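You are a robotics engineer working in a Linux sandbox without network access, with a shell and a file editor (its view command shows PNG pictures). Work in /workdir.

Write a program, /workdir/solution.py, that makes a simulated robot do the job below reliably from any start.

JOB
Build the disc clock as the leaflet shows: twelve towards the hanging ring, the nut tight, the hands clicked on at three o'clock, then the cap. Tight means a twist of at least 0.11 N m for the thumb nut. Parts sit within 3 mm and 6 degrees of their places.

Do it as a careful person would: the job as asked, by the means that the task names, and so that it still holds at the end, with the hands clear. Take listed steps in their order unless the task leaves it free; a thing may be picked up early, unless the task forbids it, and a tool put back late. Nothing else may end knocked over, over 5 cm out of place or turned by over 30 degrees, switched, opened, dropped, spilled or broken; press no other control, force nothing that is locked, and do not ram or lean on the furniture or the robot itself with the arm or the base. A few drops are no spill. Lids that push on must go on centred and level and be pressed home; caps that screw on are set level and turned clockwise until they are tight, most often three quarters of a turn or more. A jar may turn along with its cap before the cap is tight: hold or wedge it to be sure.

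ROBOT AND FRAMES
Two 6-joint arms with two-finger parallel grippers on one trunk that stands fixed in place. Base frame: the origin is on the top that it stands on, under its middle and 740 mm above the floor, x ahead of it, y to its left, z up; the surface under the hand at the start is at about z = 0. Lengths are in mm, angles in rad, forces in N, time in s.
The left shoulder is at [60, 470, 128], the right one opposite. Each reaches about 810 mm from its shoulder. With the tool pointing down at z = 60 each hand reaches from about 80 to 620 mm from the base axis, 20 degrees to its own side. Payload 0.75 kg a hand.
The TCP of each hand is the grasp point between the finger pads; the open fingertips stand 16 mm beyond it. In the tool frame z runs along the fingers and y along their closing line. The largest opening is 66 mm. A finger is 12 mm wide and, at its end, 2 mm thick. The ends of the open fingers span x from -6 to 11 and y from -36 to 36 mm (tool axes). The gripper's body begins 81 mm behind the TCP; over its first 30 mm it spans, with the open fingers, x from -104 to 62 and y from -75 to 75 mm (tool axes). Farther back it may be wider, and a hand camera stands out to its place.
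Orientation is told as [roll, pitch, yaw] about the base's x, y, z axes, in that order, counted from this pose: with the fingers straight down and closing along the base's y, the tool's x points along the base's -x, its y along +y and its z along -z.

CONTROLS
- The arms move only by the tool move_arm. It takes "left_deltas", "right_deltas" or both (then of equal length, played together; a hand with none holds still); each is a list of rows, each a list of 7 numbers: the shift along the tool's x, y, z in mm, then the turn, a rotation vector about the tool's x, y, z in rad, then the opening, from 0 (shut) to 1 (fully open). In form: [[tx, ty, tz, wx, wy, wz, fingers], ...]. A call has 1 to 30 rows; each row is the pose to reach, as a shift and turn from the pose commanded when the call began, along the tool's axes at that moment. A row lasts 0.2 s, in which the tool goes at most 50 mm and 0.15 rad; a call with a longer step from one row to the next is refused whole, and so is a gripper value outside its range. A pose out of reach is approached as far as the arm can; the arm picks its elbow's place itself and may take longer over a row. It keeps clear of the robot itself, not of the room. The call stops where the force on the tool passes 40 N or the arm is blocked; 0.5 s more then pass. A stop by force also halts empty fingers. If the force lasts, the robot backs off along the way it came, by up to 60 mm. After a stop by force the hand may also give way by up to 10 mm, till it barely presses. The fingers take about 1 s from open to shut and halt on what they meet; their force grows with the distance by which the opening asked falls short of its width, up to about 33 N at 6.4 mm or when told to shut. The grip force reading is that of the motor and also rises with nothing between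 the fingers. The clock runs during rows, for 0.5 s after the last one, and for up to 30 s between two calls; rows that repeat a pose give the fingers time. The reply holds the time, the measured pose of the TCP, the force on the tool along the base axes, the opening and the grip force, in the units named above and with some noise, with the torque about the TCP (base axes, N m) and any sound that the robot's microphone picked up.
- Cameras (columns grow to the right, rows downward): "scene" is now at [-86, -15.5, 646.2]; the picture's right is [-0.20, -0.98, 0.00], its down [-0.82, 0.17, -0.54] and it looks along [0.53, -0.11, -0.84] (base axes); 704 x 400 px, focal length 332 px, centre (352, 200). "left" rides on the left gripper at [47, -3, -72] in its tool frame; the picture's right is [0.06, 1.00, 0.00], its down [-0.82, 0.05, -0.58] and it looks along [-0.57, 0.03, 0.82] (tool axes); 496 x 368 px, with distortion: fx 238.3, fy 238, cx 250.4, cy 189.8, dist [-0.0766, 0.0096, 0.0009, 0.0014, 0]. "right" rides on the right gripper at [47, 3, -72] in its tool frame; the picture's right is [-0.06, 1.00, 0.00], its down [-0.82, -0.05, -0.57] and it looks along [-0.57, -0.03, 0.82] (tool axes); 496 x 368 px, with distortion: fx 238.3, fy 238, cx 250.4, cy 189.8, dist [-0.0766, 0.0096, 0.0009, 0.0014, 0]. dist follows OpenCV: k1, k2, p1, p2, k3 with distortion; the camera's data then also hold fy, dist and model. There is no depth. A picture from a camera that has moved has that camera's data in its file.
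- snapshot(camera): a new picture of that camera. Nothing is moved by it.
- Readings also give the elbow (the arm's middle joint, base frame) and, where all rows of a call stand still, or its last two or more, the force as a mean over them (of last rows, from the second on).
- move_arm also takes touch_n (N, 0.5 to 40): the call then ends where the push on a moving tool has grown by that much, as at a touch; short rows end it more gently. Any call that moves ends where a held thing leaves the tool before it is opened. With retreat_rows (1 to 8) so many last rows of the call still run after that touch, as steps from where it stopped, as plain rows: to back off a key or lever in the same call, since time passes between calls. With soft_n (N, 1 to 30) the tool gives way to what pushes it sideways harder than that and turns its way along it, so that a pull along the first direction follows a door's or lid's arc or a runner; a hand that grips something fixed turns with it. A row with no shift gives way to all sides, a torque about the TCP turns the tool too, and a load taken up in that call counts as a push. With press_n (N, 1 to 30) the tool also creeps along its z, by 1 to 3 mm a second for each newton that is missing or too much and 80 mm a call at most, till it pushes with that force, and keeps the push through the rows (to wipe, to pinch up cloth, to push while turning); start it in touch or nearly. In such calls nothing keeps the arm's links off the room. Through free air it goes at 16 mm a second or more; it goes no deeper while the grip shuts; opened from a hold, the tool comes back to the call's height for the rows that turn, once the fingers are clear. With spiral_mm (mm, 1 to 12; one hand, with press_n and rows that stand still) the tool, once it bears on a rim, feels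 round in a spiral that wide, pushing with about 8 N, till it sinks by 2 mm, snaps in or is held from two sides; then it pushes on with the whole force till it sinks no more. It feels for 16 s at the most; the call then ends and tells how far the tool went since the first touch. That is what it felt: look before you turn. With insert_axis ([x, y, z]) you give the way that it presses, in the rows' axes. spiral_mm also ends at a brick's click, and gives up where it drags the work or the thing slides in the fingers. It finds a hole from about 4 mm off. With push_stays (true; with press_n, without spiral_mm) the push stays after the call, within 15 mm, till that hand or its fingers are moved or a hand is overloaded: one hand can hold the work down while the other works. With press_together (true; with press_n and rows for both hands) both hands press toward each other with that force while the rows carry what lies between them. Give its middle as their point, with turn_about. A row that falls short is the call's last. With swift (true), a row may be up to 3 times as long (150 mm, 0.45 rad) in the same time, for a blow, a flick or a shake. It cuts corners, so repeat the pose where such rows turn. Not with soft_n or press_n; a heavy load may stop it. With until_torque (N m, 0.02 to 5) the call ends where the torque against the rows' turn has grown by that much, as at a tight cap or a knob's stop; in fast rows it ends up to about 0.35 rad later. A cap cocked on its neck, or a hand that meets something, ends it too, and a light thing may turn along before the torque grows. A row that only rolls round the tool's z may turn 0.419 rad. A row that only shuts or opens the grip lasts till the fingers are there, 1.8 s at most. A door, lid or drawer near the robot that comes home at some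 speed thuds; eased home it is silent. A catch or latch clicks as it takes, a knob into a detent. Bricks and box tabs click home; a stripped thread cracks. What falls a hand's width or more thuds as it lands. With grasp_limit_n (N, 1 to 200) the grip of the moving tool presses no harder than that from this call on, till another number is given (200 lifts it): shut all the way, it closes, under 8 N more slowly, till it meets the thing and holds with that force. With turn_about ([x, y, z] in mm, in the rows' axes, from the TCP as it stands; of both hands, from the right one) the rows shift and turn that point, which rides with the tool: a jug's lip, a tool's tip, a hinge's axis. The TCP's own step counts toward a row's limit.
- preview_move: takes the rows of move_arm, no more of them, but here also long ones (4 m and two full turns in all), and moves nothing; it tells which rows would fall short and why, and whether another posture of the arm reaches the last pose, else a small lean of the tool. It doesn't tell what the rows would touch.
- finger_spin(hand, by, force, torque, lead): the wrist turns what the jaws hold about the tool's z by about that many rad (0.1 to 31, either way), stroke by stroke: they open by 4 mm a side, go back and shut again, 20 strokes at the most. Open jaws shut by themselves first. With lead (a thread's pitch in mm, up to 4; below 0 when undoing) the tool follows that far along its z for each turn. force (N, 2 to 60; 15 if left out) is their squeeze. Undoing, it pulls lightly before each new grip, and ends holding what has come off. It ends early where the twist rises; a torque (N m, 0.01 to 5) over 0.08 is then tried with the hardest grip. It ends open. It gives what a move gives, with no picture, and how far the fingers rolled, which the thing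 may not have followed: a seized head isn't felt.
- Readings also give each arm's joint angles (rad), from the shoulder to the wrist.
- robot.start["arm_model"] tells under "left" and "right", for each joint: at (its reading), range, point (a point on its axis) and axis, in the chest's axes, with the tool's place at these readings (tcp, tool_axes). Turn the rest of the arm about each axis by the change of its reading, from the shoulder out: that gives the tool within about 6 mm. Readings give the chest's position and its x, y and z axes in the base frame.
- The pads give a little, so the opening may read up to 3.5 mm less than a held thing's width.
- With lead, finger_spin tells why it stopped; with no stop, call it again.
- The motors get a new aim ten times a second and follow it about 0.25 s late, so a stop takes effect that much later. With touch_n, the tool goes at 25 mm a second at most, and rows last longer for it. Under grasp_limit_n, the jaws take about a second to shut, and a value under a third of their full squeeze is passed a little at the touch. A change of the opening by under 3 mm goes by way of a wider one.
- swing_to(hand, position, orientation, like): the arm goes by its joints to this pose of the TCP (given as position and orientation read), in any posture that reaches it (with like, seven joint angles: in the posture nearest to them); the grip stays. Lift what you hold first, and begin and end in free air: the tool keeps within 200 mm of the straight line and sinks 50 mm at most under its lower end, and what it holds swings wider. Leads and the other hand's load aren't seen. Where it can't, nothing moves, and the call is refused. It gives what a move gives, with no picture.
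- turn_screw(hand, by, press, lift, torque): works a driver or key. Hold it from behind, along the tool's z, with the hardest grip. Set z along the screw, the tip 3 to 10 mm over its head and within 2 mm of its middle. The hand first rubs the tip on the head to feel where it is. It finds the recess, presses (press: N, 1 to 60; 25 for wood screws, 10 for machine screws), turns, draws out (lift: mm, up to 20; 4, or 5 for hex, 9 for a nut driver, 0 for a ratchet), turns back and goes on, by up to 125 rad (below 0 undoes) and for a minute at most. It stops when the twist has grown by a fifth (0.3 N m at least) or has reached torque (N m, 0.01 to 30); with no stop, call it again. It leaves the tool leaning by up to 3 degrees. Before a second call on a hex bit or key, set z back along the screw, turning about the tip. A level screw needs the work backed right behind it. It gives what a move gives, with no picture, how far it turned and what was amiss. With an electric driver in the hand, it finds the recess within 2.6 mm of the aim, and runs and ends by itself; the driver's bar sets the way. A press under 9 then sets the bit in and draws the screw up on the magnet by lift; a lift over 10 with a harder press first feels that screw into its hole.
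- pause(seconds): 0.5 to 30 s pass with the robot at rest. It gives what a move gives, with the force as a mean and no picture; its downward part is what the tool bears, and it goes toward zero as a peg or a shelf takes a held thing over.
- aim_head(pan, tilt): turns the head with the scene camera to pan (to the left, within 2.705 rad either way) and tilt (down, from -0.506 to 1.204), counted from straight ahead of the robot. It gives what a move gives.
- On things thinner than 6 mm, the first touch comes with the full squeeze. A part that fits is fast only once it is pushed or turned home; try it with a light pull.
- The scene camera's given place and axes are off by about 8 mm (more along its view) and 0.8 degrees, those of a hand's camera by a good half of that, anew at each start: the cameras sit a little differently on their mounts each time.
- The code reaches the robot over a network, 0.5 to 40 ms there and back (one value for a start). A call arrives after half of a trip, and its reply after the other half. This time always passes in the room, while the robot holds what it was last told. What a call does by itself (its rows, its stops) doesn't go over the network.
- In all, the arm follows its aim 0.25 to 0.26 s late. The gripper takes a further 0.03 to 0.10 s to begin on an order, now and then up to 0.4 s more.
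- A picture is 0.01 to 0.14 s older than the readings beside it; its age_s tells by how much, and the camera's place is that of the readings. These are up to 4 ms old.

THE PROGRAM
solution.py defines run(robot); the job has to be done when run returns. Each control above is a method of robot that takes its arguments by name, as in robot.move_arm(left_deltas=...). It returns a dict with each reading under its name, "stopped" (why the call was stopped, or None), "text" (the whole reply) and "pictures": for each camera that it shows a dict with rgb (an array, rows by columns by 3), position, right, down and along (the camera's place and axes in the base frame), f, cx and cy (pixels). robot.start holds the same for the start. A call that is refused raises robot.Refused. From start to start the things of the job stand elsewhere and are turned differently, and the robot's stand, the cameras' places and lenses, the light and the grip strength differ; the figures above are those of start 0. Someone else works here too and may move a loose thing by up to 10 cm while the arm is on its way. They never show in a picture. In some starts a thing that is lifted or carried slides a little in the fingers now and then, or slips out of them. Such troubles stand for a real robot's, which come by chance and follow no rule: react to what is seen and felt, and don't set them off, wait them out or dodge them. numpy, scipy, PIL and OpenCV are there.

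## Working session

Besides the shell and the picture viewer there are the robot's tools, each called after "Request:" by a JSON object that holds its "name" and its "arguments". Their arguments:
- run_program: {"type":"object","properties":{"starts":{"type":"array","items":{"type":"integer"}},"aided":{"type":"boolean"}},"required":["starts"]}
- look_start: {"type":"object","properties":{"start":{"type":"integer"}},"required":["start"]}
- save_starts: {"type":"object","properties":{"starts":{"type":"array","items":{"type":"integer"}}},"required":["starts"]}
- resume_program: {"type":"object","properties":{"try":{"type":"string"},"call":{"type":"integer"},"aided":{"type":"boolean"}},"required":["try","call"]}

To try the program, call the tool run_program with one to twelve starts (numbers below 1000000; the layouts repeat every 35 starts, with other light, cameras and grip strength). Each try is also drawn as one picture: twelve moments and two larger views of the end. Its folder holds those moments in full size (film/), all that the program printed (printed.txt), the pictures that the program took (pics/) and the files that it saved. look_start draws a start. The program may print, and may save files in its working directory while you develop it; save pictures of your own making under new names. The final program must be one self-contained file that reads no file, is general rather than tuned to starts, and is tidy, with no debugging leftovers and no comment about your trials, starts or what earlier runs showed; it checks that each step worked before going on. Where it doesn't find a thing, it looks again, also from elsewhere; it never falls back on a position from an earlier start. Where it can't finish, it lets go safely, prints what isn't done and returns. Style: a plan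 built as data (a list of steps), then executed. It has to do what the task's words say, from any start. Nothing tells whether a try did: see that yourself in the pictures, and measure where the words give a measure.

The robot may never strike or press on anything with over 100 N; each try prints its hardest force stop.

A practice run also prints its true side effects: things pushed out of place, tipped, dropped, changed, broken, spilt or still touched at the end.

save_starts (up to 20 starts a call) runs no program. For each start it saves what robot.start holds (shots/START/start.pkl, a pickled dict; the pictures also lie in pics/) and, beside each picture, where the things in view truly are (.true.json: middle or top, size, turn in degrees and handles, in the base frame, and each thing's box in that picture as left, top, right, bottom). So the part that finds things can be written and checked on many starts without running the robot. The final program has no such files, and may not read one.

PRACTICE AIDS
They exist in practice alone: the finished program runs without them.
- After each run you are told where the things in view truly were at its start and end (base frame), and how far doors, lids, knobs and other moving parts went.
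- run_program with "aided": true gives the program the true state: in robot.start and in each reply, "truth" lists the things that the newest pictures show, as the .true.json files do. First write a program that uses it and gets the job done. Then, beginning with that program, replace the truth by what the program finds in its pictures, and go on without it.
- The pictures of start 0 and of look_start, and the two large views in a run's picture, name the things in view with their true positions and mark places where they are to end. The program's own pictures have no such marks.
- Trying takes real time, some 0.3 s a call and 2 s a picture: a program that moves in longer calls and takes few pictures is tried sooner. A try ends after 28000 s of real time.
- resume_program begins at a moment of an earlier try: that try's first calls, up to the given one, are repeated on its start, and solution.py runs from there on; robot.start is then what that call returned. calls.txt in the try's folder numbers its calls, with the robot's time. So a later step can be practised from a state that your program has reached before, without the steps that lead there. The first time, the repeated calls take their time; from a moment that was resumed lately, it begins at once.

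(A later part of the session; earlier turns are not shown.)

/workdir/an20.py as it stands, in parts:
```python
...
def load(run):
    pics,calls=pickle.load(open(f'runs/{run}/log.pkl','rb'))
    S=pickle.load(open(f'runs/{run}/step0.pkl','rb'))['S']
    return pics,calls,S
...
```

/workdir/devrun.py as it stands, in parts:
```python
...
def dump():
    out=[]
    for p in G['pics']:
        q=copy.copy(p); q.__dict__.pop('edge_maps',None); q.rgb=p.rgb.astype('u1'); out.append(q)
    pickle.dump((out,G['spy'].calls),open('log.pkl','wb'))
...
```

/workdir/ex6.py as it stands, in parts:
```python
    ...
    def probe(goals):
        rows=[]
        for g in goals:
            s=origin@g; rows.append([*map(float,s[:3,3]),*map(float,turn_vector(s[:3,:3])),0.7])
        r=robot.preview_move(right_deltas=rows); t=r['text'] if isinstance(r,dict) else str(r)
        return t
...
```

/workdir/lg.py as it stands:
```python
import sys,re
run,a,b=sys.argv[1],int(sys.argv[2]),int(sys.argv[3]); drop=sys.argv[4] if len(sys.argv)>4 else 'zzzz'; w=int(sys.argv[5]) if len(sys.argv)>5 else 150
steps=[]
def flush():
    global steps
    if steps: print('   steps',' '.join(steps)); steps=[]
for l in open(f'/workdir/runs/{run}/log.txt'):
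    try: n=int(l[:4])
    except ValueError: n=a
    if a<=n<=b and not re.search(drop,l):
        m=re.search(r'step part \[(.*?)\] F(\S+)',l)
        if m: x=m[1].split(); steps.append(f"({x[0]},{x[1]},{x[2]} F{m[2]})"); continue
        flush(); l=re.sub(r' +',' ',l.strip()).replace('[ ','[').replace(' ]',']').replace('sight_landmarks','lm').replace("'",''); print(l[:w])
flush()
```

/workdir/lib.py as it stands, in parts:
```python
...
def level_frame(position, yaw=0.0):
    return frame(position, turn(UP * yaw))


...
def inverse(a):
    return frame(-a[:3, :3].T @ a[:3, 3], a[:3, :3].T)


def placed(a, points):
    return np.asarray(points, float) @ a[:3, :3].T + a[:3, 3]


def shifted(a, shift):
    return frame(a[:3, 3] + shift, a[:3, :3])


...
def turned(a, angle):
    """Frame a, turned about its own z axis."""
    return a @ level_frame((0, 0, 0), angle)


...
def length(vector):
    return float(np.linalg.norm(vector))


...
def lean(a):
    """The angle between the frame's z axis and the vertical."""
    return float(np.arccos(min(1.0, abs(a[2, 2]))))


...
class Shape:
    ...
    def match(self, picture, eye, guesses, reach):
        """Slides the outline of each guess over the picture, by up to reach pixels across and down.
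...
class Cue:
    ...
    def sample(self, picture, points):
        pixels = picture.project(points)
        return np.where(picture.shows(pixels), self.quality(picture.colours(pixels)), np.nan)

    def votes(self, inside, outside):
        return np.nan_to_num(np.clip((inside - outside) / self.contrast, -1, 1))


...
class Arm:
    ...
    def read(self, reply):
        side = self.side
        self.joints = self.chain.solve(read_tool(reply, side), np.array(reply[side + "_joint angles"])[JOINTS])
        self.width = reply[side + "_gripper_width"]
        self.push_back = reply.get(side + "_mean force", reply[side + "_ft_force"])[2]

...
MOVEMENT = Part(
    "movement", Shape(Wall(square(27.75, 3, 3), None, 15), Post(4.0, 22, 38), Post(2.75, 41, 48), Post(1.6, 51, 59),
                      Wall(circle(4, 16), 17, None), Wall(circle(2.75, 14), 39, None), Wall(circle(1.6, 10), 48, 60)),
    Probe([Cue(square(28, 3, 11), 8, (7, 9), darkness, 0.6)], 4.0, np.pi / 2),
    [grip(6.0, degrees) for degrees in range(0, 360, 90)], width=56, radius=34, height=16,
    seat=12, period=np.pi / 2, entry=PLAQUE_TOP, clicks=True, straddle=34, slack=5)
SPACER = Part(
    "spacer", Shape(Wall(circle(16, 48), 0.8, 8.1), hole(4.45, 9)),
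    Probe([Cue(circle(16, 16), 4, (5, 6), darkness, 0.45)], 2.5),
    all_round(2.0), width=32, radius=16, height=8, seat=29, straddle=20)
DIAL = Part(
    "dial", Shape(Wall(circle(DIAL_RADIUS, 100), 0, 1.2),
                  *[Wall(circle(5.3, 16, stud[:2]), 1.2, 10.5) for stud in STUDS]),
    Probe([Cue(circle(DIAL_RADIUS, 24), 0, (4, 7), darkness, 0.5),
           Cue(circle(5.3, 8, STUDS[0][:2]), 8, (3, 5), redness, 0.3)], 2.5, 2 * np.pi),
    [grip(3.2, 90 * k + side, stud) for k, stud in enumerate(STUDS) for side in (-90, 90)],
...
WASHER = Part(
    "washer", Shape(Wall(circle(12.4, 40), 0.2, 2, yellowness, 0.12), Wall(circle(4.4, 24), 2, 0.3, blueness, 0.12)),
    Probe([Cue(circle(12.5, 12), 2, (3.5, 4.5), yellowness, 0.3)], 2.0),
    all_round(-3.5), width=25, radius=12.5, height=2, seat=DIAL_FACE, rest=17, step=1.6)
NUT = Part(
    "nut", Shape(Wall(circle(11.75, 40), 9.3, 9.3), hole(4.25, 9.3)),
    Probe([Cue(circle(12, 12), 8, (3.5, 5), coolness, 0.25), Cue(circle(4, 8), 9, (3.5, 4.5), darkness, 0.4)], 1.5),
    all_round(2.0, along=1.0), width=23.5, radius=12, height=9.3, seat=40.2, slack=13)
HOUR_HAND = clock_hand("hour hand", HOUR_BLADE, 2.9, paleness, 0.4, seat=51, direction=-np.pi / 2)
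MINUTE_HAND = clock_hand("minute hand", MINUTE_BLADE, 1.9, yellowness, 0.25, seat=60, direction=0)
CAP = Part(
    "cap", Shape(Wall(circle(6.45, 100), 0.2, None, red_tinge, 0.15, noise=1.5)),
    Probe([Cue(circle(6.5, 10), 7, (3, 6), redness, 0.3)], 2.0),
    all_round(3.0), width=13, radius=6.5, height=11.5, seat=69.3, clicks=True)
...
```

Request:
{"name": "run_program", "arguments": {"starts": [124,127,129,133,134,106,123,128,125,109,112,135], "aided": true}}

```text
start 124: the program ran to its end; ended at 829 s after 471 calls; force stops 0; side effects: none; picture: runs/045_start124/film.png
truly, at the start (base frame, mm): clock plaque middle [197.0, 55.0, 10.0], turned -69.0 degrees; rubber spacer middle [295.0, -186.0, 14.0], turned 162.0 degrees; painted dial middle [150.0, 263.0, 35.0], turned -54.0 degrees; brass washer middle [273.0, -260.0, 18.0], turned -90.0 degrees; clock movement middle [46.0, -140.0, 31.0], turned 21.0 degrees; thumb nut middle [213.0, -260.0, 14.0], turned -90.0 degrees; hour hand middle [138.0, -194.0, 21.0], turned -90.0 degrees; minute hand middle [147.0, -125.0, 21.0], turned -90.0 degrees; centre cap middle [241.0, -212.0, 15.0], turned 150.0 degrees; clock leaflet middle [441.0, 58.0, 133.0], turned -92.0 degrees; clock parts board middle [198.0, -185.0, 12.0], turned -90.0 degrees; dial rest middle [150.0, 263.0, 18.0], turned -79.0 degrees
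truly, at the end (base frame, mm): clock plaque middle [182.0, 24.0, 10.0], turned -87.0 degrees; rubber spacer middle [173.0, 23.0, 34.0], turned 127.0 degrees; painted dial middle [173.0, 23.0, 42.0], turned -85.0 degrees; clock movement middle [173.0, 23.0, 43.0], turned 93.0 degrees; thumb nut middle [173.0, 23.0, 44.0], turned 82.0 degrees; hour hand middle [175.0, 9.0, 55.0], turned -86.0 degrees; minute hand middle [197.0, 25.0, 64.0], turned -86.0 degrees; centre cap middle [173.0, 23.0, 75.0], turned 168.0 degrees; clock parts board middle [198.0, -185.0, 12.0], turned -90.0 degrees; dial rest middle [149.0, 263.0, 18.0], turned -79.0 degrees; clock leaflet middle [441.0, 58.0, 133.0], turned -92.0 degrees; brush box middle [270.0, -723.0, 10.0], turned 1.0 degrees
OK 0@0 1@4 2@12 3@12 4@23 5@23 6@66 7@110 8@150 9@152 10@204 11@247 12@249 13@343 14@345 15@394 16@440 17@470 end@471 [] snaps 5 pops 1
[] real 1398 cpu 27

start 127: the program ran to its end; ended at 814 s after 459 calls; force stops 0; side effects: none; picture: runs/045_start127/film.png
truly, at the start (base frame, mm): clock plaque middle [164.0, -10.0, 10.0], turned -91.0 degrees; rubber spacer middle [39.0, -212.0, 5.0], turned -124.0 degrees; painted dial middle [124.0, 207.0, 35.0], turned -70.0 degrees; brass washer middle [273.0, -310.0, 18.0], turned -90.0 degrees; clock movement middle [275.0, -140.0, 40.0], turned -23.0 degrees; thumb nut middle [213.0, -310.0, 14.0], turned -90.0 degrees; hour hand middle [138.0, -244.0, 21.0], turned -90.0 degrees; minute hand middle [147.0, -175.0, 21.0], turned -90.0 degrees; centre cap middle [173.0, -287.0, 15.0], turned 15.0 degrees; clock parts board middle [198.0, -235.0, 12.0], turned -90.0 degrees; dial rest middle [124.0, 207.0, 18.0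], turned -95.0 degrees
truly, at the end (base frame, mm): clock plaque middle [147.0, -44.0, 10.0], turned -102.0 degrees; rubber spacer middle [137.0, -42.0, 34.0], turned -169.0 degrees; painted dial middle [138.0, -42.0, 42.0], turned -102.0 degrees; brass washer middle [138.0, -42.0, 39.0], turned -34.0 degrees; clock movement middle [138.0, -42.0, 43.0], turned -12.0 degrees; thumb nut middle [138.0, -42.0, 44.0], turned 93.0 degrees; hour hand middle [135.0, -56.0, 55.0], turned -102.0 degrees; minute hand middle [161.0, -47.0, 64.0], turned -102.0 degrees; centre cap middle [138.0, -42.0, 75.0], turned 63.0 degrees; clock parts board middle [198.0, -236.0, 12.0], turned -90.0 degrees; dial rest middle [124.0, 207.0, 18.0], turned -95.0 degrees; clock leaflet middle [435.0, -32.0, 133.0], turned -91.0 degrees
OK 0@0 1@4 2@13 3@13 4@24 5@24 6@70 7@113 8@159 9@161 10@214 11@257 12@259 13@353 14@355 15@391 16@424 17@458 end@459 [] snaps 4 pops 0
[] real 1407 cpu 27

start 129: the program ran to its end; ended at 867 s after 476 calls; force stops 0; side effects: none; picture: runs/045_start129/film.png
truly, at the start (base frame, mm): clock plaque middle [188.0, 36.0, 10.0], turned 108.0 degrees; rubber spacer middle [292.0, -363.0, 5.0], turned -124.0 degrees; painted dial middle [168.0, 243.0, 35.0], turned -70.0 degrees; brass washer middle [273.0, -260.0, 18.0], turned -90.0 degrees; clock movement middle [68.0, -249.0, 36.0], turned 116.0 degrees; thumb nut middle [168.0, -289.0, 14.0], turned 9.0 degrees; hour hand middle [138.0, -194.0, 21.0], turned -90.0 degrees; minute hand middle [147.0, -125.0, 21.0], turned -90.0 degrees; centre cap middle [263.0, -187.0, 15.0], turned 39.0 degrees; clock leaflet middle [441.0, 66.0, 133.0], turned -93.0 degrees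; clock parts board middle [198.0, -185.0, 12.0], turned -90.0 degrees; dial rest middle [168.0, 243.0, 18.0], turned -95.0 degrees
truly, at the end (base frame, mm): clock plaque middle [164.0, 15.0, 10.0], turned 100.0 degrees; rubber spacer middle [173.0, 17.0, 34.0], turned -70.0 degrees; painted dial middle [173.0, 17.0, 42.0], turned 103.0 degrees; clock movement middle [173.0, 17.0, 43.0], turned 100.0 degrees; thumb nut middle [173.0, 17.0, 44.0], turned 86.0 degrees; hour hand middle [170.0, 31.0, 55.0], turned 102.0 degrees; minute hand middle [150.0, 12.0, 64.0], turned 101.0 degrees; centre cap middle [173.0, 17.0, 75.0], turned 140.0 degrees; clock parts board middle [198.0, -185.0, 12.0], turned -90.0 degrees; dial rest middle [168.0, 244.0, 18.0], turned -95.0 degrees; clock leaflet middle [441.0, 66.0, 133.0], turned -93.0 degrees; brush box middle [270.0, -723.0, 10.0], turned 1.0 degrees
OK 0@0 1@4 2@12 3@12 4@22 5@22 6@68 7@112 8@160 9@168 10@217 11@260 12@262 13@356 14@358 15@398 16@434 17@475 end@476 [] snaps 4 pops 0
[] real 1492 cpu 27

start 133: the program ran to its end; ended at 958 s after 530 calls; force stops 0; side effects: none; picture: runs/045_start133/film.png
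truly, at the start (base frame, mm): clock plaque middle [191.0, -4.0, 10.0], turned 125.0 degrees; rubber spacer middle [115.0, -335.0, 14.0], turned -7.0 degrees; painted dial middle [198.0, 206.0, 35.0], turned -74.0 degrees; brass washer middle [273.0, -310.0, 18.0], turned -90.0 degrees; clock movement middle [375.0, -308.0, 31.0], turned 117.0 degrees; thumb nut middle [182.0, -318.0, 14.0], turned -94.0 degrees; hour hand middle [138.0, -244.0, 21.0], turned -90.0 degrees; minute hand middle [147.0, -175.0, 21.0], turned -90.0 degrees; centre cap middle [205.0, -216.0, 15.0], turned -113.0 degrees; clock leaflet middle [437.0, 86.0, 133.0], turned -86.0 degrees; clock parts board middle [198.0, -235.0, 12.0], turned -90.0 degrees; dial rest middle [198.0, 206.0, 18.0], turned -99.0 degrees
truly, at the end (base frame, mm): clock plaque middle [175.0, -21.0, 10.0], turned 95.0 degrees; rubber spacer middle [184.0, -20.0, 34.0], turned -83.0 degrees; painted dial middle [184.0, -20.0, 42.0], turned 93.0 degrees; brass washer middle [184.0, -20.0, 39.0], turned 0.0 degrees; clock movement middle [184.0, -20.0, 43.0], turned 95.0 degrees; thumb nut middle [184.0, -20.0, 44.0], turned 74.0 degrees; hour hand middle [183.0, -6.0, 55.0], turned 93.0 degrees; minute hand middle [160.0, -21.0, 64.0], turned 93.0 degrees; centre cap middle [184.0, -20.0, 75.0], turned -170.0 degrees; clock parts board middle [198.0, -235.0, 12.0], turned -90.0 degrees; dial rest middle [198.0, 206.0, 18.0], turned -99.0 degrees; clock leaflet middle [437.0, 86.0, 133.0], turned -86.0 degrees
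OK 0@0 1@4 2@12 3@12 4@23 5@23 6@69 7@140 8@189 9@192 10@243 11@283 12@285 13@410 14@412 15@452 16@488 17@529 end@530 [] snaps 5 pops 1
['81:the spacer does not sit straight in the fingers'] real 1605 cpu 29

start 134: the program ran to its end; ended at 914 s after 519 calls; force stops 0; side effects: none; picture: runs/045_start134/film.png
truly, at the start (base frame, mm): clock plaque middle [216.0, 52.0, 10.0], turned -93.0 degrees; rubber spacer middle [178.0, -305.0, 9.0], turned -177.0 degrees; painted dial middle [199.0, 264.0, 35.0], turned -54.0 degrees; brass washer middle [273.0, -260.0, 18.0], turned -90.0 degrees; clock movement middle [224.0, -129.0, 40.0], turned 93.0 degrees; thumb nut middle [213.0, -260.0, 14.0], turned -90.0 degrees; hour hand middle [138.0, -194.0, 21.0], turned -90.0 degrees; minute hand middle [147.0, -125.0, 21.0], turned -90.0 degrees; centre cap middle [198.0, -221.0, 15.0], turned -68.0 degrees; clock leaflet middle [425.0, 26.0, 133.0], turned -91.0 degrees; clock parts board middle [198.0, -185.0, 12.0], turned -90.0 degrees; dial rest middle [199.0, 264.0, 18.0], turned -79.0 degrees
truly, at the end (base frame, mm): clock plaque middle [198.0, 27.0, 10.0], turned -108.0 degrees; rubber spacer middle [189.0, 30.0, 34.0], turned 170.0 degrees; painted dial middle [189.0, 29.0, 42.0], turned -107.0 degrees; brass washer middle [189.0, 30.0, 39.0], turned -153.0 degrees; clock movement middle [189.0, 29.0, 43.0], turned 72.0 degrees; thumb nut middle [189.0, 29.0, 44.0], turned -31.0 degrees; hour hand middle [185.0, 16.0, 55.0], turned -107.0 degrees; minute hand middle [212.0, 22.0, 64.0], turned -108.0 degrees; centre cap middle [189.0, 29.0, 75.0], turned -115.0 degrees; dial rest middle [199.0, 263.0, 18.0], turned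 -79.0 degrees; clock parts board middle [198.0, -186.0, 12.0], turned -90.0 degrees; clock leaflet middle [425.0, 26.0, 133.0], turned -91.0 degrees; brush box middle [270.0, -723.0, 10.0], turned 1.0 degrees
OK 0@0 1@4 2@12 3@12 4@23 5@23 6@71 7@142 8@185 9@187 10@238 11@279 12@281 13@393 14@395 15@434 16@468 17@518 end@519 [] snaps 5 pops 1
['83:the spacer does not sit straight in the fingers'] real 1516 cpu 28

start 106: the program ran to its end; ended at 891 s after 482 calls; force stops 0; side effects: none; picture: runs/045_start106/film.png
truly, at the start (base frame, mm): clock plaque middle [161.0, 51.0, 10.0], turned -179.0 degrees; rubber spacer middle [81.0, -215.0, 10.0], turned -131.0 degrees; painted dial middle [174.0, 235.0, 35.0], turned -80.0 degrees; brass washer middle [273.0, -260.0, 18.0], turned -90.0 degrees; clock movement middle [385.0, -234.0, 31.0], turned -112.0 degrees; thumb nut middle [191.0, -286.0, 14.0], turned 46.0 degrees; hour hand middle [138.0, -194.0, 21.0], turned -90.0 degrees; minute hand middle [147.0, -125.0, 21.0], turned -90.0 degrees; centre cap middle [282.0, -167.0, 15.0], turned 162.0 degrees; clock leaflet middle [433.0, 48.0, 133.0], turned -92.0 degrees; clock parts board middle [198.0, -185.0, 12.0], turned -90.0 degrees; dial rest middle [174.0, 235.0, 18.0], turned -105.0 degrees
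truly, at the end (base frame, mm): clock plaque middle [143.0, 21.0, 10.0], turned 171.0 degrees; rubber spacer middle [144.0, 29.0, 34.0], turned 171.0 degrees; painted dial middle [143.0, 29.0, 42.0], turned 173.0 degrees; clock movement middle [144.0, 29.0, 43.0], turned 81.0 degrees; thumb nut middle [144.0, 29.0, 44.0], turned -127.0 degrees; hour hand middle [130.0, 32.0, 55.0], turned 172.0 degrees; minute hand middle [141.0, 6.0, 64.0], turned 172.0 degrees; centre cap middle [144.0, 29.0, 75.0], turned 78.0 degrees; clock parts board middle [198.0, -185.0, 12.0], turned -90.0 degrees; dial rest middle [174.0, 235.0, 18.0], turned -105.0 degrees; clock leaflet middle [433.0, 48.0, 133.0], turned -92.0 degrees; brush box middle [270.0, -723.0, 10.0], turned 1.0 degrees
OK 0@0 1@4 2@11 3@11 4@22 5@22 6@70 7@139 8@179 9@181 10@236 11@276 12@278 13@373 14@375 15@413 16@449 17@481 end@482 [] snaps 4 pops 0
['84:the spacer does not sit straight in the fingers'] real 1443 cpu 28

start 123: the program ran to its end; ended at 883 s after 489 calls; force stops 0; side effects: none; picture: runs/045_start123/film.png
truly, at the start (base frame, mm): clock plaque middle [160.0, 20.0, 10.0], turned -92.0 degrees; rubber spacer middle [33.0, -77.0, 12.0], turned 112.0 degrees; painted dial middle [104.0, 226.0, 35.0], turned -82.0 degrees; brass washer middle [218.0, -254.0, 18.0], turned -89.0 degrees; clock movement middle [47.0, -277.0, 40.0], turned -57.0 degrees; thumb nut middle [140.0, -266.0, 14.0], turned -88.0 degrees; hour hand middle [82.0, -190.0, 21.0], turned -89.0 degrees; minute hand middle [90.0, -120.0, 21.0], turned -89.0 degrees; centre cap middle [174.0, -211.0, 15.0], turned -72.0 degrees; clock parts board middle [142.0, -180.0, 12.0], turned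 -89.0 degrees; brush box middle [220.0, -723.0, 10.0], turned 1.0 degrees; dial rest middle [104.0, 226.0, 18.0], turned -107.0 degrees; clock leaflet middle [383.0, 26.0, 133.0], turned -87.0 degrees
truly, at the end (base frame, mm): clock plaque middle [150.0, 1.0, 10.0], turned -93.0 degrees; rubber spacer middle [141.0, 1.0, 34.0], turned 86.0 degrees; painted dial middle [141.0, 1.0, 42.0], turned -92.0 degrees; clock movement middle [141.0, 2.0, 43.0], turned -93.0 degrees; thumb nut middle [141.0, 2.0, 44.0], turned 46.0 degrees; hour hand middle [140.0, -13.0, 55.0], turned -93.0 degrees; minute hand middle [165.0, 1.0, 64.0], turned -92.0 degrees; centre cap middle [141.0, 2.0, 75.0], turned -135.0 degrees; clock parts board middle [142.0, -183.0, 12.0], turned -90.0 degrees; dial rest middle [104.0, 226.0, 18.0], turned -107.0 degrees; clock leaflet middle [383.0, 26.0, 133.0], turned -87.0 degrees; brush box middle [220.0, -723.0, 10.0], turned 1.0 degrees
OK 0@0 1@4 2@12 3@12 4@23 5@23 6@63 7@131 8@174 9@181 10@229 11@269 12@271 13@376 14@378 15@413 16@444 17@488 end@489 [] snaps 5 pops 1
['77:the spacer does not sit straight in the fingers'] real 1495 cpu 29

start 128: the program ran to its end; ended at 961 s after 531 calls; force stops 0; side effects: none; picture: runs/045_start128/film.png
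truly, at the start (base frame, mm): clock plaque middle [167.0, 51.0, 10.0], turned -78.0 degrees; rubber spacer middle [132.0, -75.0, 12.0], turned -31.0 degrees; painted dial middle [94.0, 262.0, 35.0], turned -58.0 degrees; brass washer middle [223.0, -260.0, 18.0], turned -90.0 degrees; clock movement middle [320.0, -317.0, 31.0], turned -9.0 degrees; thumb nut middle [104.0, -294.0, 12.0], turned -170.0 degrees; hour hand middle [88.0, -194.0, 21.0], turned -90.0 degrees; minute hand middle [97.0, -125.0, 21.0], turned -90.0 degrees; centre cap middle [116.0, -205.0, 15.0], turned 18.0 degrees; clock leaflet middle [394.0, 30.0, 133.0], turned -86.0 degrees; clock parts board middle [148.0, -185.0, 12.0], turned -90.0 degrees; dial rest middle [94.0, 262.0, 18.0], turned -83.0 degrees
truly, at the end (base frame, mm): clock plaque middle [152.0, 21.0, 10.0], turned -92.0 degrees; rubber spacer middle [144.0, 22.0, 34.0], turned 50.0 degrees; painted dial middle [143.0, 22.0, 42.0], turned -91.0 degrees; brass washer middle [143.0, 22.0, 39.0], turned -43.0 degrees; clock movement middle [143.0, 22.0, 43.0], turned 89.0 degrees; thumb nut middle [143.0, 22.0, 44.0], turned -153.0 degrees; hour hand middle [143.0, 7.0, 55.0], turned -91.0 degrees; minute hand middle [167.0, 21.0, 64.0], turned -92.0 degrees; centre cap middle [143.0, 22.0, 75.0], turned 61.0 degrees; clock parts board middle [148.0, -186.0, 12.0], turned -90.0 degrees; dial rest middle [93.0, 265.0, 18.0], turned -83.0 degrees; clock leaflet middle [394.0, 30.0, 133.0], turned -86.0 degrees
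OK 0@0 1@4 2@12 3@12 4@23 5@23 6@76 7@144 8@191 9@198 10@246 11@320 12@322 13@418 14@420 15@460 16@499 17@530 end@531 [] snaps 4 pops 0
['88:the spacer does not sit straight in the fingers', '266:the nut does not sit straight in the fingers'] real 1630 cpu 32

start 125: the program ran to its end; ended at 931 s after 504 calls; force stops 0; side effects: none; picture: runs/045_start125/film.png
truly, at the start (base frame, mm): clock plaque middle [180.0, 40.0, 10.0], turned -100.0 degrees; rubber spacer middle [240.0, -335.0, 5.0], turned -111.0 degrees; painted dial middle [135.0, 270.0, 35.0], turned -68.0 degrees; brass washer middle [273.0, -260.0, 18.0], turned -90.0 degrees; clock movement middle [337.0, -279.0, 31.0], turned -173.0 degrees; thumb nut middle [163.0, -269.0, 14.0], turned 58.0 degrees; hour hand middle [138.0, -194.0, 21.0], turned -90.0 degrees; minute hand middle [147.0, -125.0, 21.0], turned -90.0 degrees; centre cap middle [231.0, -185.0, 15.0], turned -99.0 degrees; clock leaflet middle [426.0, -1.0, 133.0], turned -91.0 degrees; clock parts board middle [198.0, -185.0, 12.0], turned -90.0 degrees; dial rest middle [135.0, 270.0, 18.0], turned -93.0 degrees
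truly, at the end (base frame, mm): clock plaque middle [152.0, 15.0, 10.0], turned -114.0 degrees; rubber spacer middle [143.0, 19.0, 34.0], turned -45.0 degrees; painted dial middle [143.0, 19.0, 42.0], turned -113.0 degrees; clock movement middle [144.0, 19.0, 43.0], turned -114.0 degrees; thumb nut middle [144.0, 19.0, 44.0], turned -173.0 degrees; hour hand middle [138.0, 6.0, 55.0], turned -113.0 degrees; minute hand middle [166.0, 10.0, 64.0], turned -113.0 degrees; centre cap middle [144.0, 19.0, 75.0], turned -77.0 degrees; clock parts board middle [197.0, -185.0, 12.0], turned -90.0 degrees; dial rest middle [135.0, 269.0, 18.0], turned -93.0 degrees; clock leaflet middle [426.0, -1.0, 133.0], turned -91.0 degrees; brush box middle [270.0, -723.0, 10.0], turned 1.0 degrees
OK 0@0 1@4 2@12 3@12 4@23 5@23 6@98 7@142 8@193 9@195 10@250 11@291 12@293 13@391 14@393 15@431 16@471 17@503 end@504 [] snaps 4 pops 0
['37:the movement does not sit straight in the fingers'] real 1506 cpu 28

start 109: the program ran to its end; ended at 843 s after 472 calls; force stops 0; side effects: none; picture: runs/045_start109/film.png
truly, at the start (base frame, mm): clock plaque middle [177.0, 36.0, 10.0], turned -79.0 degrees; rubber spacer middle [31.0, -138.0, 5.0], turned -83.0 degrees; painted dial middle [212.0, 232.0, 35.0], turned -70.0 degrees; brass washer middle [273.0, -260.0, 18.0], turned -90.0 degrees; clock movement middle [65.0, -214.0, 35.0], turned 179.0 degrees; thumb nut middle [160.0, -246.0, 14.0], turned -160.0 degrees; hour hand middle [138.0, -194.0, 21.0], turned -90.0 degrees; minute hand middle [147.0, -125.0, 21.0], turned -90.0 degrees; centre cap middle [175.0, -210.0, 15.0], turned 10.0 degrees; clock leaflet middle [437.0, 15.0, 133.0],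 turned -95.0 degrees; clock parts board middle [198.0, -185.0, 12.0], turned -90.0 degrees; dial rest middle [212.0, 232.0, 18.0], turned -95.0 degrees
truly, at the end (base frame, mm): clock plaque middle [165.0, 8.0, 10.0], turned -89.0 degrees; rubber spacer middle [156.0, 8.0, 34.0], turned 172.0 degrees; painted dial middle [156.0, 8.0, 42.0], turned -88.0 degrees; brass washer middle [155.0, 8.0, 39.0], turned -17.0 degrees; clock movement middle [156.0, 8.0, 43.0], turned -179.0 degrees; thumb nut middle [156.0, 8.0, 44.0], turned 19.0 degrees; hour hand middle [156.0, -6.0, 55.0], turned -88.0 degrees; minute hand middle [179.0, 9.0, 64.0], turned -88.0 degrees; centre cap middle [156.0, 8.0, 75.0], turned 72.0 degrees; clock parts board middle [198.0, -185.0, 12.0], turned -90.0 degrees; dial rest middle [211.0, 232.0, 18.0], turned -95.0 degrees; clock leaflet middle [437.0, 15.0, 133.0], turned -95.0 degrees; brush box middle [270.0, -723.0, 10.0], turned 1.0 degrees
OK 0@0 1@4 2@12 3@12 4@23 5@23 6@70 7@127 8@172 9@174 10@226 11@267 12@269 13@364 14@366 15@405 16@439 17@471 end@472 [] snaps 4 pops 0
[] real 1421 cpu 26

start 112: the program ran to its end; ended at 558 s after 320 calls; force stops 0; side effects: ck works is still touched; picture: runs/045_start112/film.png
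truly, at the start (base frame, mm): clock plaque middle [158.0, 44.0, 10.0], turned -172.0 degrees; rubber spacer middle [299.0, 0.0, 5.0], turned 26.0 degrees; painted dial middle [149.0, 252.0, 35.0], turned -69.0 degrees; brass washer middle [278.0, -262.0, 18.0], turned -91.0 degrees; clock movement middle [76.0, -279.0, 36.0], turned -19.0 degrees; thumb nut middle [194.0, -260.0, 14.0], turned -55.0 degrees; hour hand middle [144.0, -195.0, 21.0], turned -91.0 degrees; minute hand middle [153.0, -126.0, 21.0], turned -91.0 degrees; clock leaflet middle [439.0, 21.0, 133.0], turned -91.0 degrees; clock parts board middle [204.0, -186.0, 12.0], turned -91.0 degrees; dial rest middle [149.0, 252.0, 18.0], turned -94.0 degrees; brush box middle [270.0, -723.0, 10.0], turned 1.0 degrees
truly, at the end (base frame, mm): clock plaque middle [152.0, 41.0, 10.0], turned -171.0 degrees; rubber spacer middle [150.0, 51.0, 34.0], turned -102.0 degrees; painted dial middle [150.0, 51.0, 43.0], turned -168.0 degrees; brass washer middle [151.0, 50.0, 39.0], turned -10.0 degrees; clock movement middle [151.0, 50.0, 43.0], turned 9.0 degrees; thumb nut middle [200.0, -255.0, 14.0], turned -57.0 degrees; hour hand middle [144.0, -194.0, 21.0], turned -90.0 degrees; minute hand middle [153.0, -125.0, 21.0], turned -90.0 degrees; centre cap middle [236.0, -224.0, 15.0], turned 154.0 degrees; dial rest middle [149.0, 252.0, 18.0], turned -94.0 degrees; clock parts board middle [204.0, -185.0, 12.0], turned -90.0 degrees; clock leaflet middle [439.0, 21.0, 133.0], turned -91.0 degrees
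FAIL Trouble('the fingers did not get hold of the nut') 0@0 1@4 2@13 3@13 4@24 5@24 6@69 7@121 8@164 9@184 10@235 11@251 12@253 320
['249:the right arm was stopped (stopped in row 9 (right hand): the held thing left the tool; the commanded pose is now the measured one)', '263:the fingers did not get hold of the nut', '275:the fingers did not get hold of the nut', '286:the fingers did not get hold of the nut', '298:the fingers did not get hold of the nut', '308:the fingers did not get hold of the nut', '320:the fingers did not get hold of the nut'] real 770 cpu 21

start 135: the program ran to its end; ended at 868 s after 483 calls; force stops 0; side effects: none; picture: runs/045_start135/film.png
truly, at the start (base frame, mm): clock plaque middle [196.0, 47.0, 10.0], turned -4.0 degrees; rubber spacer middle [336.0, -276.0, 5.0], turned 177.0 degrees; painted dial middle [136.0, 237.0, 35.0], turned -45.0 degrees; brass washer middle [273.0, -260.0, 18.0], turned -90.0 degrees; clock movement middle [75.0, -227.0, 37.0], turned 156.0 degrees; thumb nut middle [186.0, -255.0, 14.0], turned 118.0 degrees; hour hand middle [138.0, -194.0, 21.0], turned -90.0 degrees; minute hand middle [147.0, -125.0, 21.0], turned -90.0 degrees; centre cap middle [243.0, -185.0, 15.0], turned -92.0 degrees; clock leaflet middle [423.0, 128.0, 133.0], turned -92.0 degrees; clock parts board middle [198.0, -185.0, 12.0], turned -90.0 degrees; dial rest middle [136.0, 237.0, 18.0], turned -70.0 degrees
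truly, at the end (base frame, mm): clock plaque middle [176.0, 23.0, 10.0], turned -19.0 degrees; rubber spacer middle [173.0, 14.0, 34.0], turned -147.0 degrees; painted dial middle [173.0, 15.0, 42.0], turned -18.0 degrees; clock movement middle [173.0, 15.0, 43.0], turned 71.0 degrees; thumb nut middle [173.0, 15.0, 44.0], turned 51.0 degrees; hour hand middle [186.0, 10.0, 55.0], turned -19.0 degrees; minute hand middle [181.0, 37.0, 64.0], turned -19.0 degrees; centre cap middle [173.0, 15.0, 75.0], turned -21.0 degrees; clock parts board middle [198.0, -186.0, 12.0], turned -90.0 degrees; dial rest middle [135.0, 238.0, 18.0], turned -70.0 degrees; clock leaflet middle [423.0, 128.0, 133.0], turned -92.0 degrees; brush box middle [270.0, -723.0, 10.0], turned 1.0 degrees
OK 0@0 1@4 2@12 3@12 4@23 5@23 6@53 7@96 8@137 9@145 10@194 11@247 12@249 13@350 14@352 15@390 16@448 17@482 end@483 [] snaps 5 pops 1
['204:the fingers did not get hold of the nut'] real 1496 cpu 28
```

```bash
cd /workdir; python3 lg.py 045_start112 184 266 'sight_land|travel' 150 | cut -c1-170 | tail -120
```

```text
184 fit #184 [154.4 48.4 36.9] y-80.0 t0.5 q0.87 m0.75 s0
184 inspect dial [-1. -0.1 -0.1] y-0.5 t0.5 <[152. 49. 37.] y-79 t0> <[152.7 47.9 0.] y-82 t0>
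184 ===== 9 put the washer on
185 search #4 0.79[278. -266.]
187 search #187 1.00[276. -264.]
187 fit #187 [278.8 -264. 9.4] y0.0 t0.2 q0.64 m0.52 s0
187 fit #187 [276.2 -264.6 16.8] y0.0 t0.1 q0.77 m0.60 s0
187 locate washer [276.2 -264.6 16.8] y0.0 t0.1 <[278. -262. 17.] y-91 t0> probe 1.00
187 pick_up > washer
189 fit #189 [278.1 -264.4 12.5] y-0.0 t1.8 q0.73 m0.32 s16
189 fit #189 [276.6 -264.5 16.] y-0.0 t0.6 q0.84 m0.69 s1
189 fit #189 [276.6 -264.5 16.] y-0.0 t0.5 q0.84 m0.68 s1
189 locate washer [276.6 -264.5 16.] y-0.0 t0.6 <[278. -262. 17.] y-91 t0> probe 1.00
193 land [-0.1 0.7 -1.6] tip [279.5 -263.8 16.9] F-0.1 T0.02 w39.9
196 push 0 tip [280.6 -261.4 13.2] F-0.9 T0.02 w39.9
196 come_down err [1. 3. 0.6] tip [280.6 -261.4 13.2] F-0.9 T0.02 w39.9
197 grip 0 tip [280.7 -261.4 13.3] F-0.2 T0.03 w24.0
198 go err [-0.4 1.4 2.5] part [120.5 -310.2 32.] F-1.8 T0.01 w24.0
199 check_hold > was [4. -0. 13.1] y180.0 t0.8 truth-in-tool [2.2 3. 12.1] <[277. -260. 33.] y-92 t0>
199 fit #199 [3. -0.1 13.6] y180.0 t1.4 q0.75 m0.55 s1
199 check_hold [3. -0.1 13.6] y180.0 t1.4 w24.0
199 put_on > washer
201 check_hold > was [3. -0.1 13.6] y180.0 t1.4 truth-in-tool [3.1 2.4 11.9] <[152. 45. 89.] y-9 t1>
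201 fit #201 [3.1 -0. 13.7] y180.0 t0.4 q0.78 m0.56 s1
201 check_hold [3.1 -0. 13.7] y180.0 t0.4 w24.0
207 land [0.3 -1.1 0.2] part [0.4 -0.6 77.2] F-0.2 T0.03 w24.0
208 check_hold > was [3.1 -0. 13.7] y180.0 t0.4 truth-in-tool [3.8 2.1 11.9] <[153. 46. 79.] y-10 t0>
208 fit #208 [3.2 0. 13.8] y180.0 t0.6 q0.69 m0.49 s0
208 fit #208 [4.3 -0. 11.7] y-180.0 t2.1 q0.73 m0.54 s1
208 fit #208 [4.4 0. 11.5] y-179.9 t2.8 q0.73 m0.52 s1
208 fit #208 [3.5 -0. 13.3] y180.0 t0.4 q0.73 m0.52 s1
208 fit #208 [3.6 -0. 13.1] y180.0 t0.6 q0.76 m0.49 s3
208 fit #208 [2.6 0. 15.] y180.0 t2.8 q0.71 m0.51 s1
208 fit #208 [2.6 0. 15.] y180.0 t2.8 q0.71 m0.51 s1
208 fit #208 [1.5 -0. 16.7] y180.0 t4.0 q0.60 m0.41 s3
208 fit #208 [1.5 -0. 16.7] y180.0 t4.0 q0.60 m0.41 s3
208 fit #208 [0.8 0. 17.9] y180.0 t5.5 q0.52 m0.33 s7
208 fit #208 [0.7 0. 18.3] y179.8 t16.5 q0.54 m0.39 s3
208 fit #208 [-0.2 0. 19.4] y180.0 t5.0 q0.44 m0.23 s12
208 fit #208 [2.8 0.3 21.4] y179.4 t28.5 q0.17 m0.12 s2
208 fit #208 [4.1 -1.2 23.4] y180.0 t1.2 q0.05 m0.02 s2
208 fit #208 [1.5 -0.1 23.1] y-180.0 t29.5 q0.20 m0.12 s1
208 check_hold [3.2 0. 13.8] y180.0 t0.6 w24.0
208 is_as_believed True part [0.5 -0.8 77.1] F-0.2 T0.03 w24.0
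208 lower > washer
   steps (0.6,-0.3,75.1 F0.3) (0.6,0.5,74.9 F0.8) (0.3,-1.2,70.3 F0.4) (0.5,-0.7,70.2 F0.5) (0.7,1.1,69.5 F0.9) (0.6,0.4,67.1 F1.4) (0.5,0.2,66.9 F0.7) (0.3,-1.,62.4 F0.9
232 grip 35.0 tip [-3.6 4.4 38.2] F6.4 T0.00 w34.8
233 go err [0.3 0.2 -0.5] tip [-3.3 4.5 55.7] F-1.6 T0.02 w34.8
235 fit #235 [155. 47.4 37.5] y-82.8 t0.6 q0.59 m0.46 s1
235 inspect washer [-0.3 0.5 -0.7] y0.0 t0.6 <[153. 48. 38.] y-11 t0> <[152.7 47.9 0.] y-82 t0>
235 ===== 10 start the nut on its thread
235 search #4 0.99[197. -266.]
237 search #237 1.00[194. -260.]
237 fit #237 [193.3 -261. 8.9] y0.0 t0.0 q1.00 m0.90 s0
237 locate nut [193.3 -261. 8.9] y0.0 t0.0 <[195. -259. 9.] y-55 t0> probe 1.00
237 pick_up > nut
239 fit #239 [193.3 -261.4 9.2] y0.0 t0.1 q1.00 m0.85 s0
239 fit #239 [193.3 -261.4 9.1] y0.0 t0.1 q1.00 m0.85 s0
239 locate nut [193.3 -261.4 9.1] y0.0 t0.1 <[195. -259. 9.] y-55 t0> probe 1.00
241 land [-0.8 -1. -0.3] tip [193.5 -262.1 24.1] F0.0 T0.05 w39.0
245 push 0 tip [191.9 -263.6 11.] F-1.4 T0.00 w39.0
245 come_down err [-2.2 -2.4 -0.1] tip [191.9 -263.6 11.] F-1.4 T0.00 w39.0
246 grip 0 tip [191.9 -263.3 11.4] F-0.4 T0.02 w22.5
247 go err [0.3 0.5 4.3] part [41.7 -306.9 27.6] F-2.0 T-0.04 w22.5
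248 check_hold > was [-1.9 -0. 17.9] y-165.7 t0.5 truth-in-tool [-3.9 1.5 18.4] <[198. -258. 27.] y-55 t1>
248 fit #248 [-2. 0.1 17.7] y-165.7 t0.2 q1.00 m0.86 s0
248 check_hold [-2. 0.1 17.7] y-165.7 t0.2 w22.5
248 put_on > nut
249 !! stopped in row 9 (right hand): the held thing left the tool; the commanded pose is now the measured one
249 TROUBLE the right arm was stopped (stopped in row 9 (right hand): the held thing left the tool; the commanded pose is now the measured one)
251 fit #251 [152.8 45.2 37.6] y-82.8 t1.1 q0.63 m0.49 s7
251 inspect nut [1.5 -2.1 -2.6] y0.0 t1.1 <[200. -255. 9.] y-57 t0> <[152.7 47.9 0.] y-82 t0>
251 ===== 11 see that the dial still lies right
253 fit #253 [154.5 47.9 36.7] y-79.7 t0.1 q0.86 m0.76 s0
253 inspect dial [-1. -0.1 -0.3] y-0.1 t0.1 <[152. 49. 37.] y-79 t0> <[152.7 47.9 0.] y-82 t0>
253 ===== 12 screw the nut tight
259 land [0.9 -0.3 -1.4] tip [0.5 -0.6 57.6] F-0.6 T0.05 w38.1
262 push 0 tip [0.8 1.6 45.4] F-0.7 T0.02 w38.1
262 come_down err [1.2 1.8 0.4] tip [0.8 1.6 45.4] F-0.7 T0.02 w38.1
263 grip 0 (16,) tip [1. 2.4 45.3] F0.2 T0.02 w6.6
263 TROUBLE the fingers did not get hold of the nut
264 grip 17.6 tip [0.9 1.9 45.6] F-0.4 T0.00 w17.4
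265 go err [0.6 1.5 0.4] tip [1.5 3.4 64.] F-1.5 T0.02 w17.4
File "/workdir/devrun.py", line 125, in main
if t: raise t
^^^^^^^
File "/workdir/lib.py", line 1901, in perform
action(builder, *arguments)
~~~~~~^^^^^^^^^^^^^^^^^^^^^
File "/workdir/lib.py", line 1840, in tighten_nut
self.take_nut(arm, -NUT_STROKE, 0.5, 45.0, LIGHT_SQUEEZE)
~~~~~~~~~~~~~^^^^^^^^^^^^^^^^^^^^^^^^^^^^^^^^^^^^^^^^^^^^
File "/workdir/lib.py", line 1820, in take_nut
raise Trouble("the fingers did not get hold of the nut")
lib.Trouble: the fingers did not get hold of the nut
```

```bash
cd /workdir && cat off.py && cat > ti.py <<'EOF'
"""inspect on positives and negatives: ti.py runs-glob"""
import sys,glob,re,pickle,os
from off import *
ORDER=[MOVEMENT,SPACER,DIAL,WASHER,NUT,HOUR_HAND,MINUTE_HAND,CAP]
cache='tmp/inspect_pics.pkl'
if not os.path.exists(cache):
    data=[]
    for d in sorted(glob.glob('runs/04[025]_*')):
        if not os.path.exists(d+'/log.pkl'): continue
        try: P=pickle.load(open(d+'/log.pkl','rb'))[0]
        except Exception: continue
        P={p.n:p for p in P}; L=open(d+'/log.txt').read().split('\n'); last={}
        for l in L:
            m=re.match(r'\s*(\d+)\s+inspect (movement|spacer|dial|washer|nut|hour hand|minute hand|cap) (\S+)',l)
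            if m:
                if m[2]=='dial' and 'nut' in last: last['tight']=int(m[1])
                else: last[m[2]]=int(m[1])
            if 'pick_up > movement' in l: pass
        plaque=[p for p in P.values() if p.name=='right' and p.n<26 and 'plaque' in getattr(p,'landmarks',{})]
        item={k:P[n] for k,n in last.items() if n in P}; item['empty']=plaque[-1]
        if '112' in d: item.pop('nut'); item.pop('tight'); item['washer2']=P[251]
        data.append((d[5:],item))
    pickle.dump(data,open(cache,'wb'))
data=pickle.load(open(cache,'rb'))
print(len(data))
EOF
python3 ti.py
```

```text
"""offline access to a saved state"""
import pickle,types,numpy as np,devrun,lib
from lib import *
devrun.log=lambda *a:None; Trouble.__init__=devrun._ti; devrun.G['spy']=types.SimpleNamespace(n=0,T={})
def state(run,k):
    spy=types.SimpleNamespace(start=None,T={},n=0); return devrun.load_state(spy,f'/workdir/runs/{run}/step{k}.pkl')
def pics(run):
    P,C=pickle.load(open(f'/workdir/runs/{run}/log.pkl','rb'))
    for p in P: p.rgb=p.rgb.astype('f4')
    return {p.n:p for p in P},{c[0]:c for c in C}
29
```

```bash
cd /workdir && cat >> ti.py <<'EOF'
import types
def judge(part,p):
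    seat=p.plaque@level_frame(UP*part.seat,part.direction)
    guesses = [turned(seat, angle * DEG) for angle in (range(-18, 19, 3) if part.period else [0])]
    if part.radius > 30:
        fit = part.shape.fit(p, p.camera, guesses, (7, 7), [2, 2, 1, 0.05, 0.05, 0.05])
    else:
        guesses = [shifted(guess, lift * UP) for guess in guesses for lift in np.arange(0, SPINDLE_TIP + 1 - part.seat, 1.5)]
        fit = part.shape.fit(p, p.camera, guesses, (2, 2), [0.7, 0.7, 1.5, 0.03, 0.03, 0.05], tries=3)
    off=inverse(seat)@fit.frame
    cues=[cue.votes(*(cue.sample(p,placed(fit.frame,s)) for s in cue.sides)).mean() for cue in part.probe.cues]
    return [fit.quality,length(off[:2,3]),off[2,3],lean(off)/DEG]+cues
if __name__=='__main__':
  names=[p.name for p in ORDER]
  for k,part in enumerate(ORDER):
    if len(sys.argv)>1 and part.name not in sys.argv[1:]: continue
    prev='empty' if k==0 else 'tight' if part is HOUR_HAND else names[k-1]
    for label,keys in (('pos',[part.name]),('neg',[prev]+['washer2']*(part is NUT))):
        R=[]
        for run,item in data:
            for key in keys:
                if key in item:
                    p=item[key]; p.rgb=p.rgb.astype('f4'); R.append(judge(part,p)); p.__dict__.pop('edge_maps',None); p.rgb=p.rgb.astype('u1')
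        R=np.array(R); f=lambda v:' '.join(f'{x:5.2f}' for x in v)
        print(f"{part.name:12s}{label} n{len(R)} min {f(R.min(0))} | med {f(np.median(R,0))} | max {f(R.max(0))}")
EOF
python3 ti.py
```

```text
29
movement    pos n29 min  0.80  0.17 -0.24  0.13  0.89 | med  0.94  0.55  1.24  0.38  0.98 | max  0.98  1.86  2.02  1.73  1.00
movement    neg n29 min  0.00  3.03 -1.31  0.00 -0.36 | med  0.37 12.23 -0.17  1.92  0.01 | max  0.92 19.73  0.35  5.42  0.40
spacer      pos n28 min  0.53  0.28 -1.84  0.59 -1.00 | med  0.66  0.80 -1.16  1.52 -0.99 | max  0.84  1.27  0.05  2.26 -0.88
spacer      neg n29 min  0.21  0.31 12.55  0.11  0.19 | med  0.30  1.41 14.72  0.40  0.27 | max  0.42  2.11 17.88  0.86  0.48
dial        pos n26 min  0.72  0.08 -0.52  0.06  0.46  0.00 | med  0.84  0.52 -0.22  0.24  0.82  0.88 | max  0.90  1.77  0.14  1.13  0.88  1.00
dial        neg n28 min  0.06  2.97 -0.15  0.58  0.03 -0.16 | med  0.10  6.20  0.07  1.83  0.09 -0.00 | max  0.14  9.81  0.28  7.03  0.17  0.22
washer      pos n26 min  0.55  0.08 -1.04  0.29  0.83 | med  0.58  0.39 -0.27  0.96  0.87 | max  0.64  1.16  2.92  1.75  0.94
washer      neg n26 min  0.00  0.59 -0.58  0.00 -0.10 | med  0.08  1.27 12.26  0.06  0.23 | max  0.14  6.65 33.04  0.43  0.33
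nut         pos n25 min  0.77  0.07  7.31  0.11 -0.18 -0.84 | med  0.94  0.73  7.89  0.22  0.00  0.05 | max  0.98  1.33  9.87  0.77  0.19  0.78
nut         neg n27 min  0.29  1.60 -3.29  0.15 -0.95 -1.00 | med  0.68  3.05 -2.31  1.73 -0.83 -0.84 | max  0.75  3.34  2.26  2.41 -0.61 -0.21
hour hand   pos n25 min  0.65  0.01  0.73  0.02  0.59  0.81 | med  0.79  0.82  2.27  0.44  0.97  1.00 | max  0.89  1.44  3.77  1.52  1.00  1.00
hour hand   neg n25 min  0.23  0.42  0.19  0.05 -0.60 -0.34 | med  0.32  1.57  1.34  0.41  0.31  0.01 | max  0.48  2.33 14.75  1.01  0.70  0.56
minute hand pos n25 min  0.82  0.02 -0.37  0.16  1.00  0.90 | med  0.93  0.26  0.54  0.48  1.00  0.93 | max  0.98  0.81  1.75  1.14  1.00  0.99
minute hand neg n25 min  0.30  0.19 -2.26  0.16 -0.02 -0.22 | med  0.39  1.11  1.99  0.36  0.18 -0.05 | max  0.47  2.35 10.17  1.64  0.31  0.26
cap         pos n25 min  0.81  0.15 -1.38  0.01  1.00 | med  0.94  1.05  0.88  0.11  1.00 | max  1.00  1.61  2.79  0.19  1.00
cap         neg n25 min  0.00  0.00  0.00  0.00 -0.95 | med  0.00  1.24  0.00  0.00 -0.75 | max  0.00  1.40  1.50  0.00 -0.19
```

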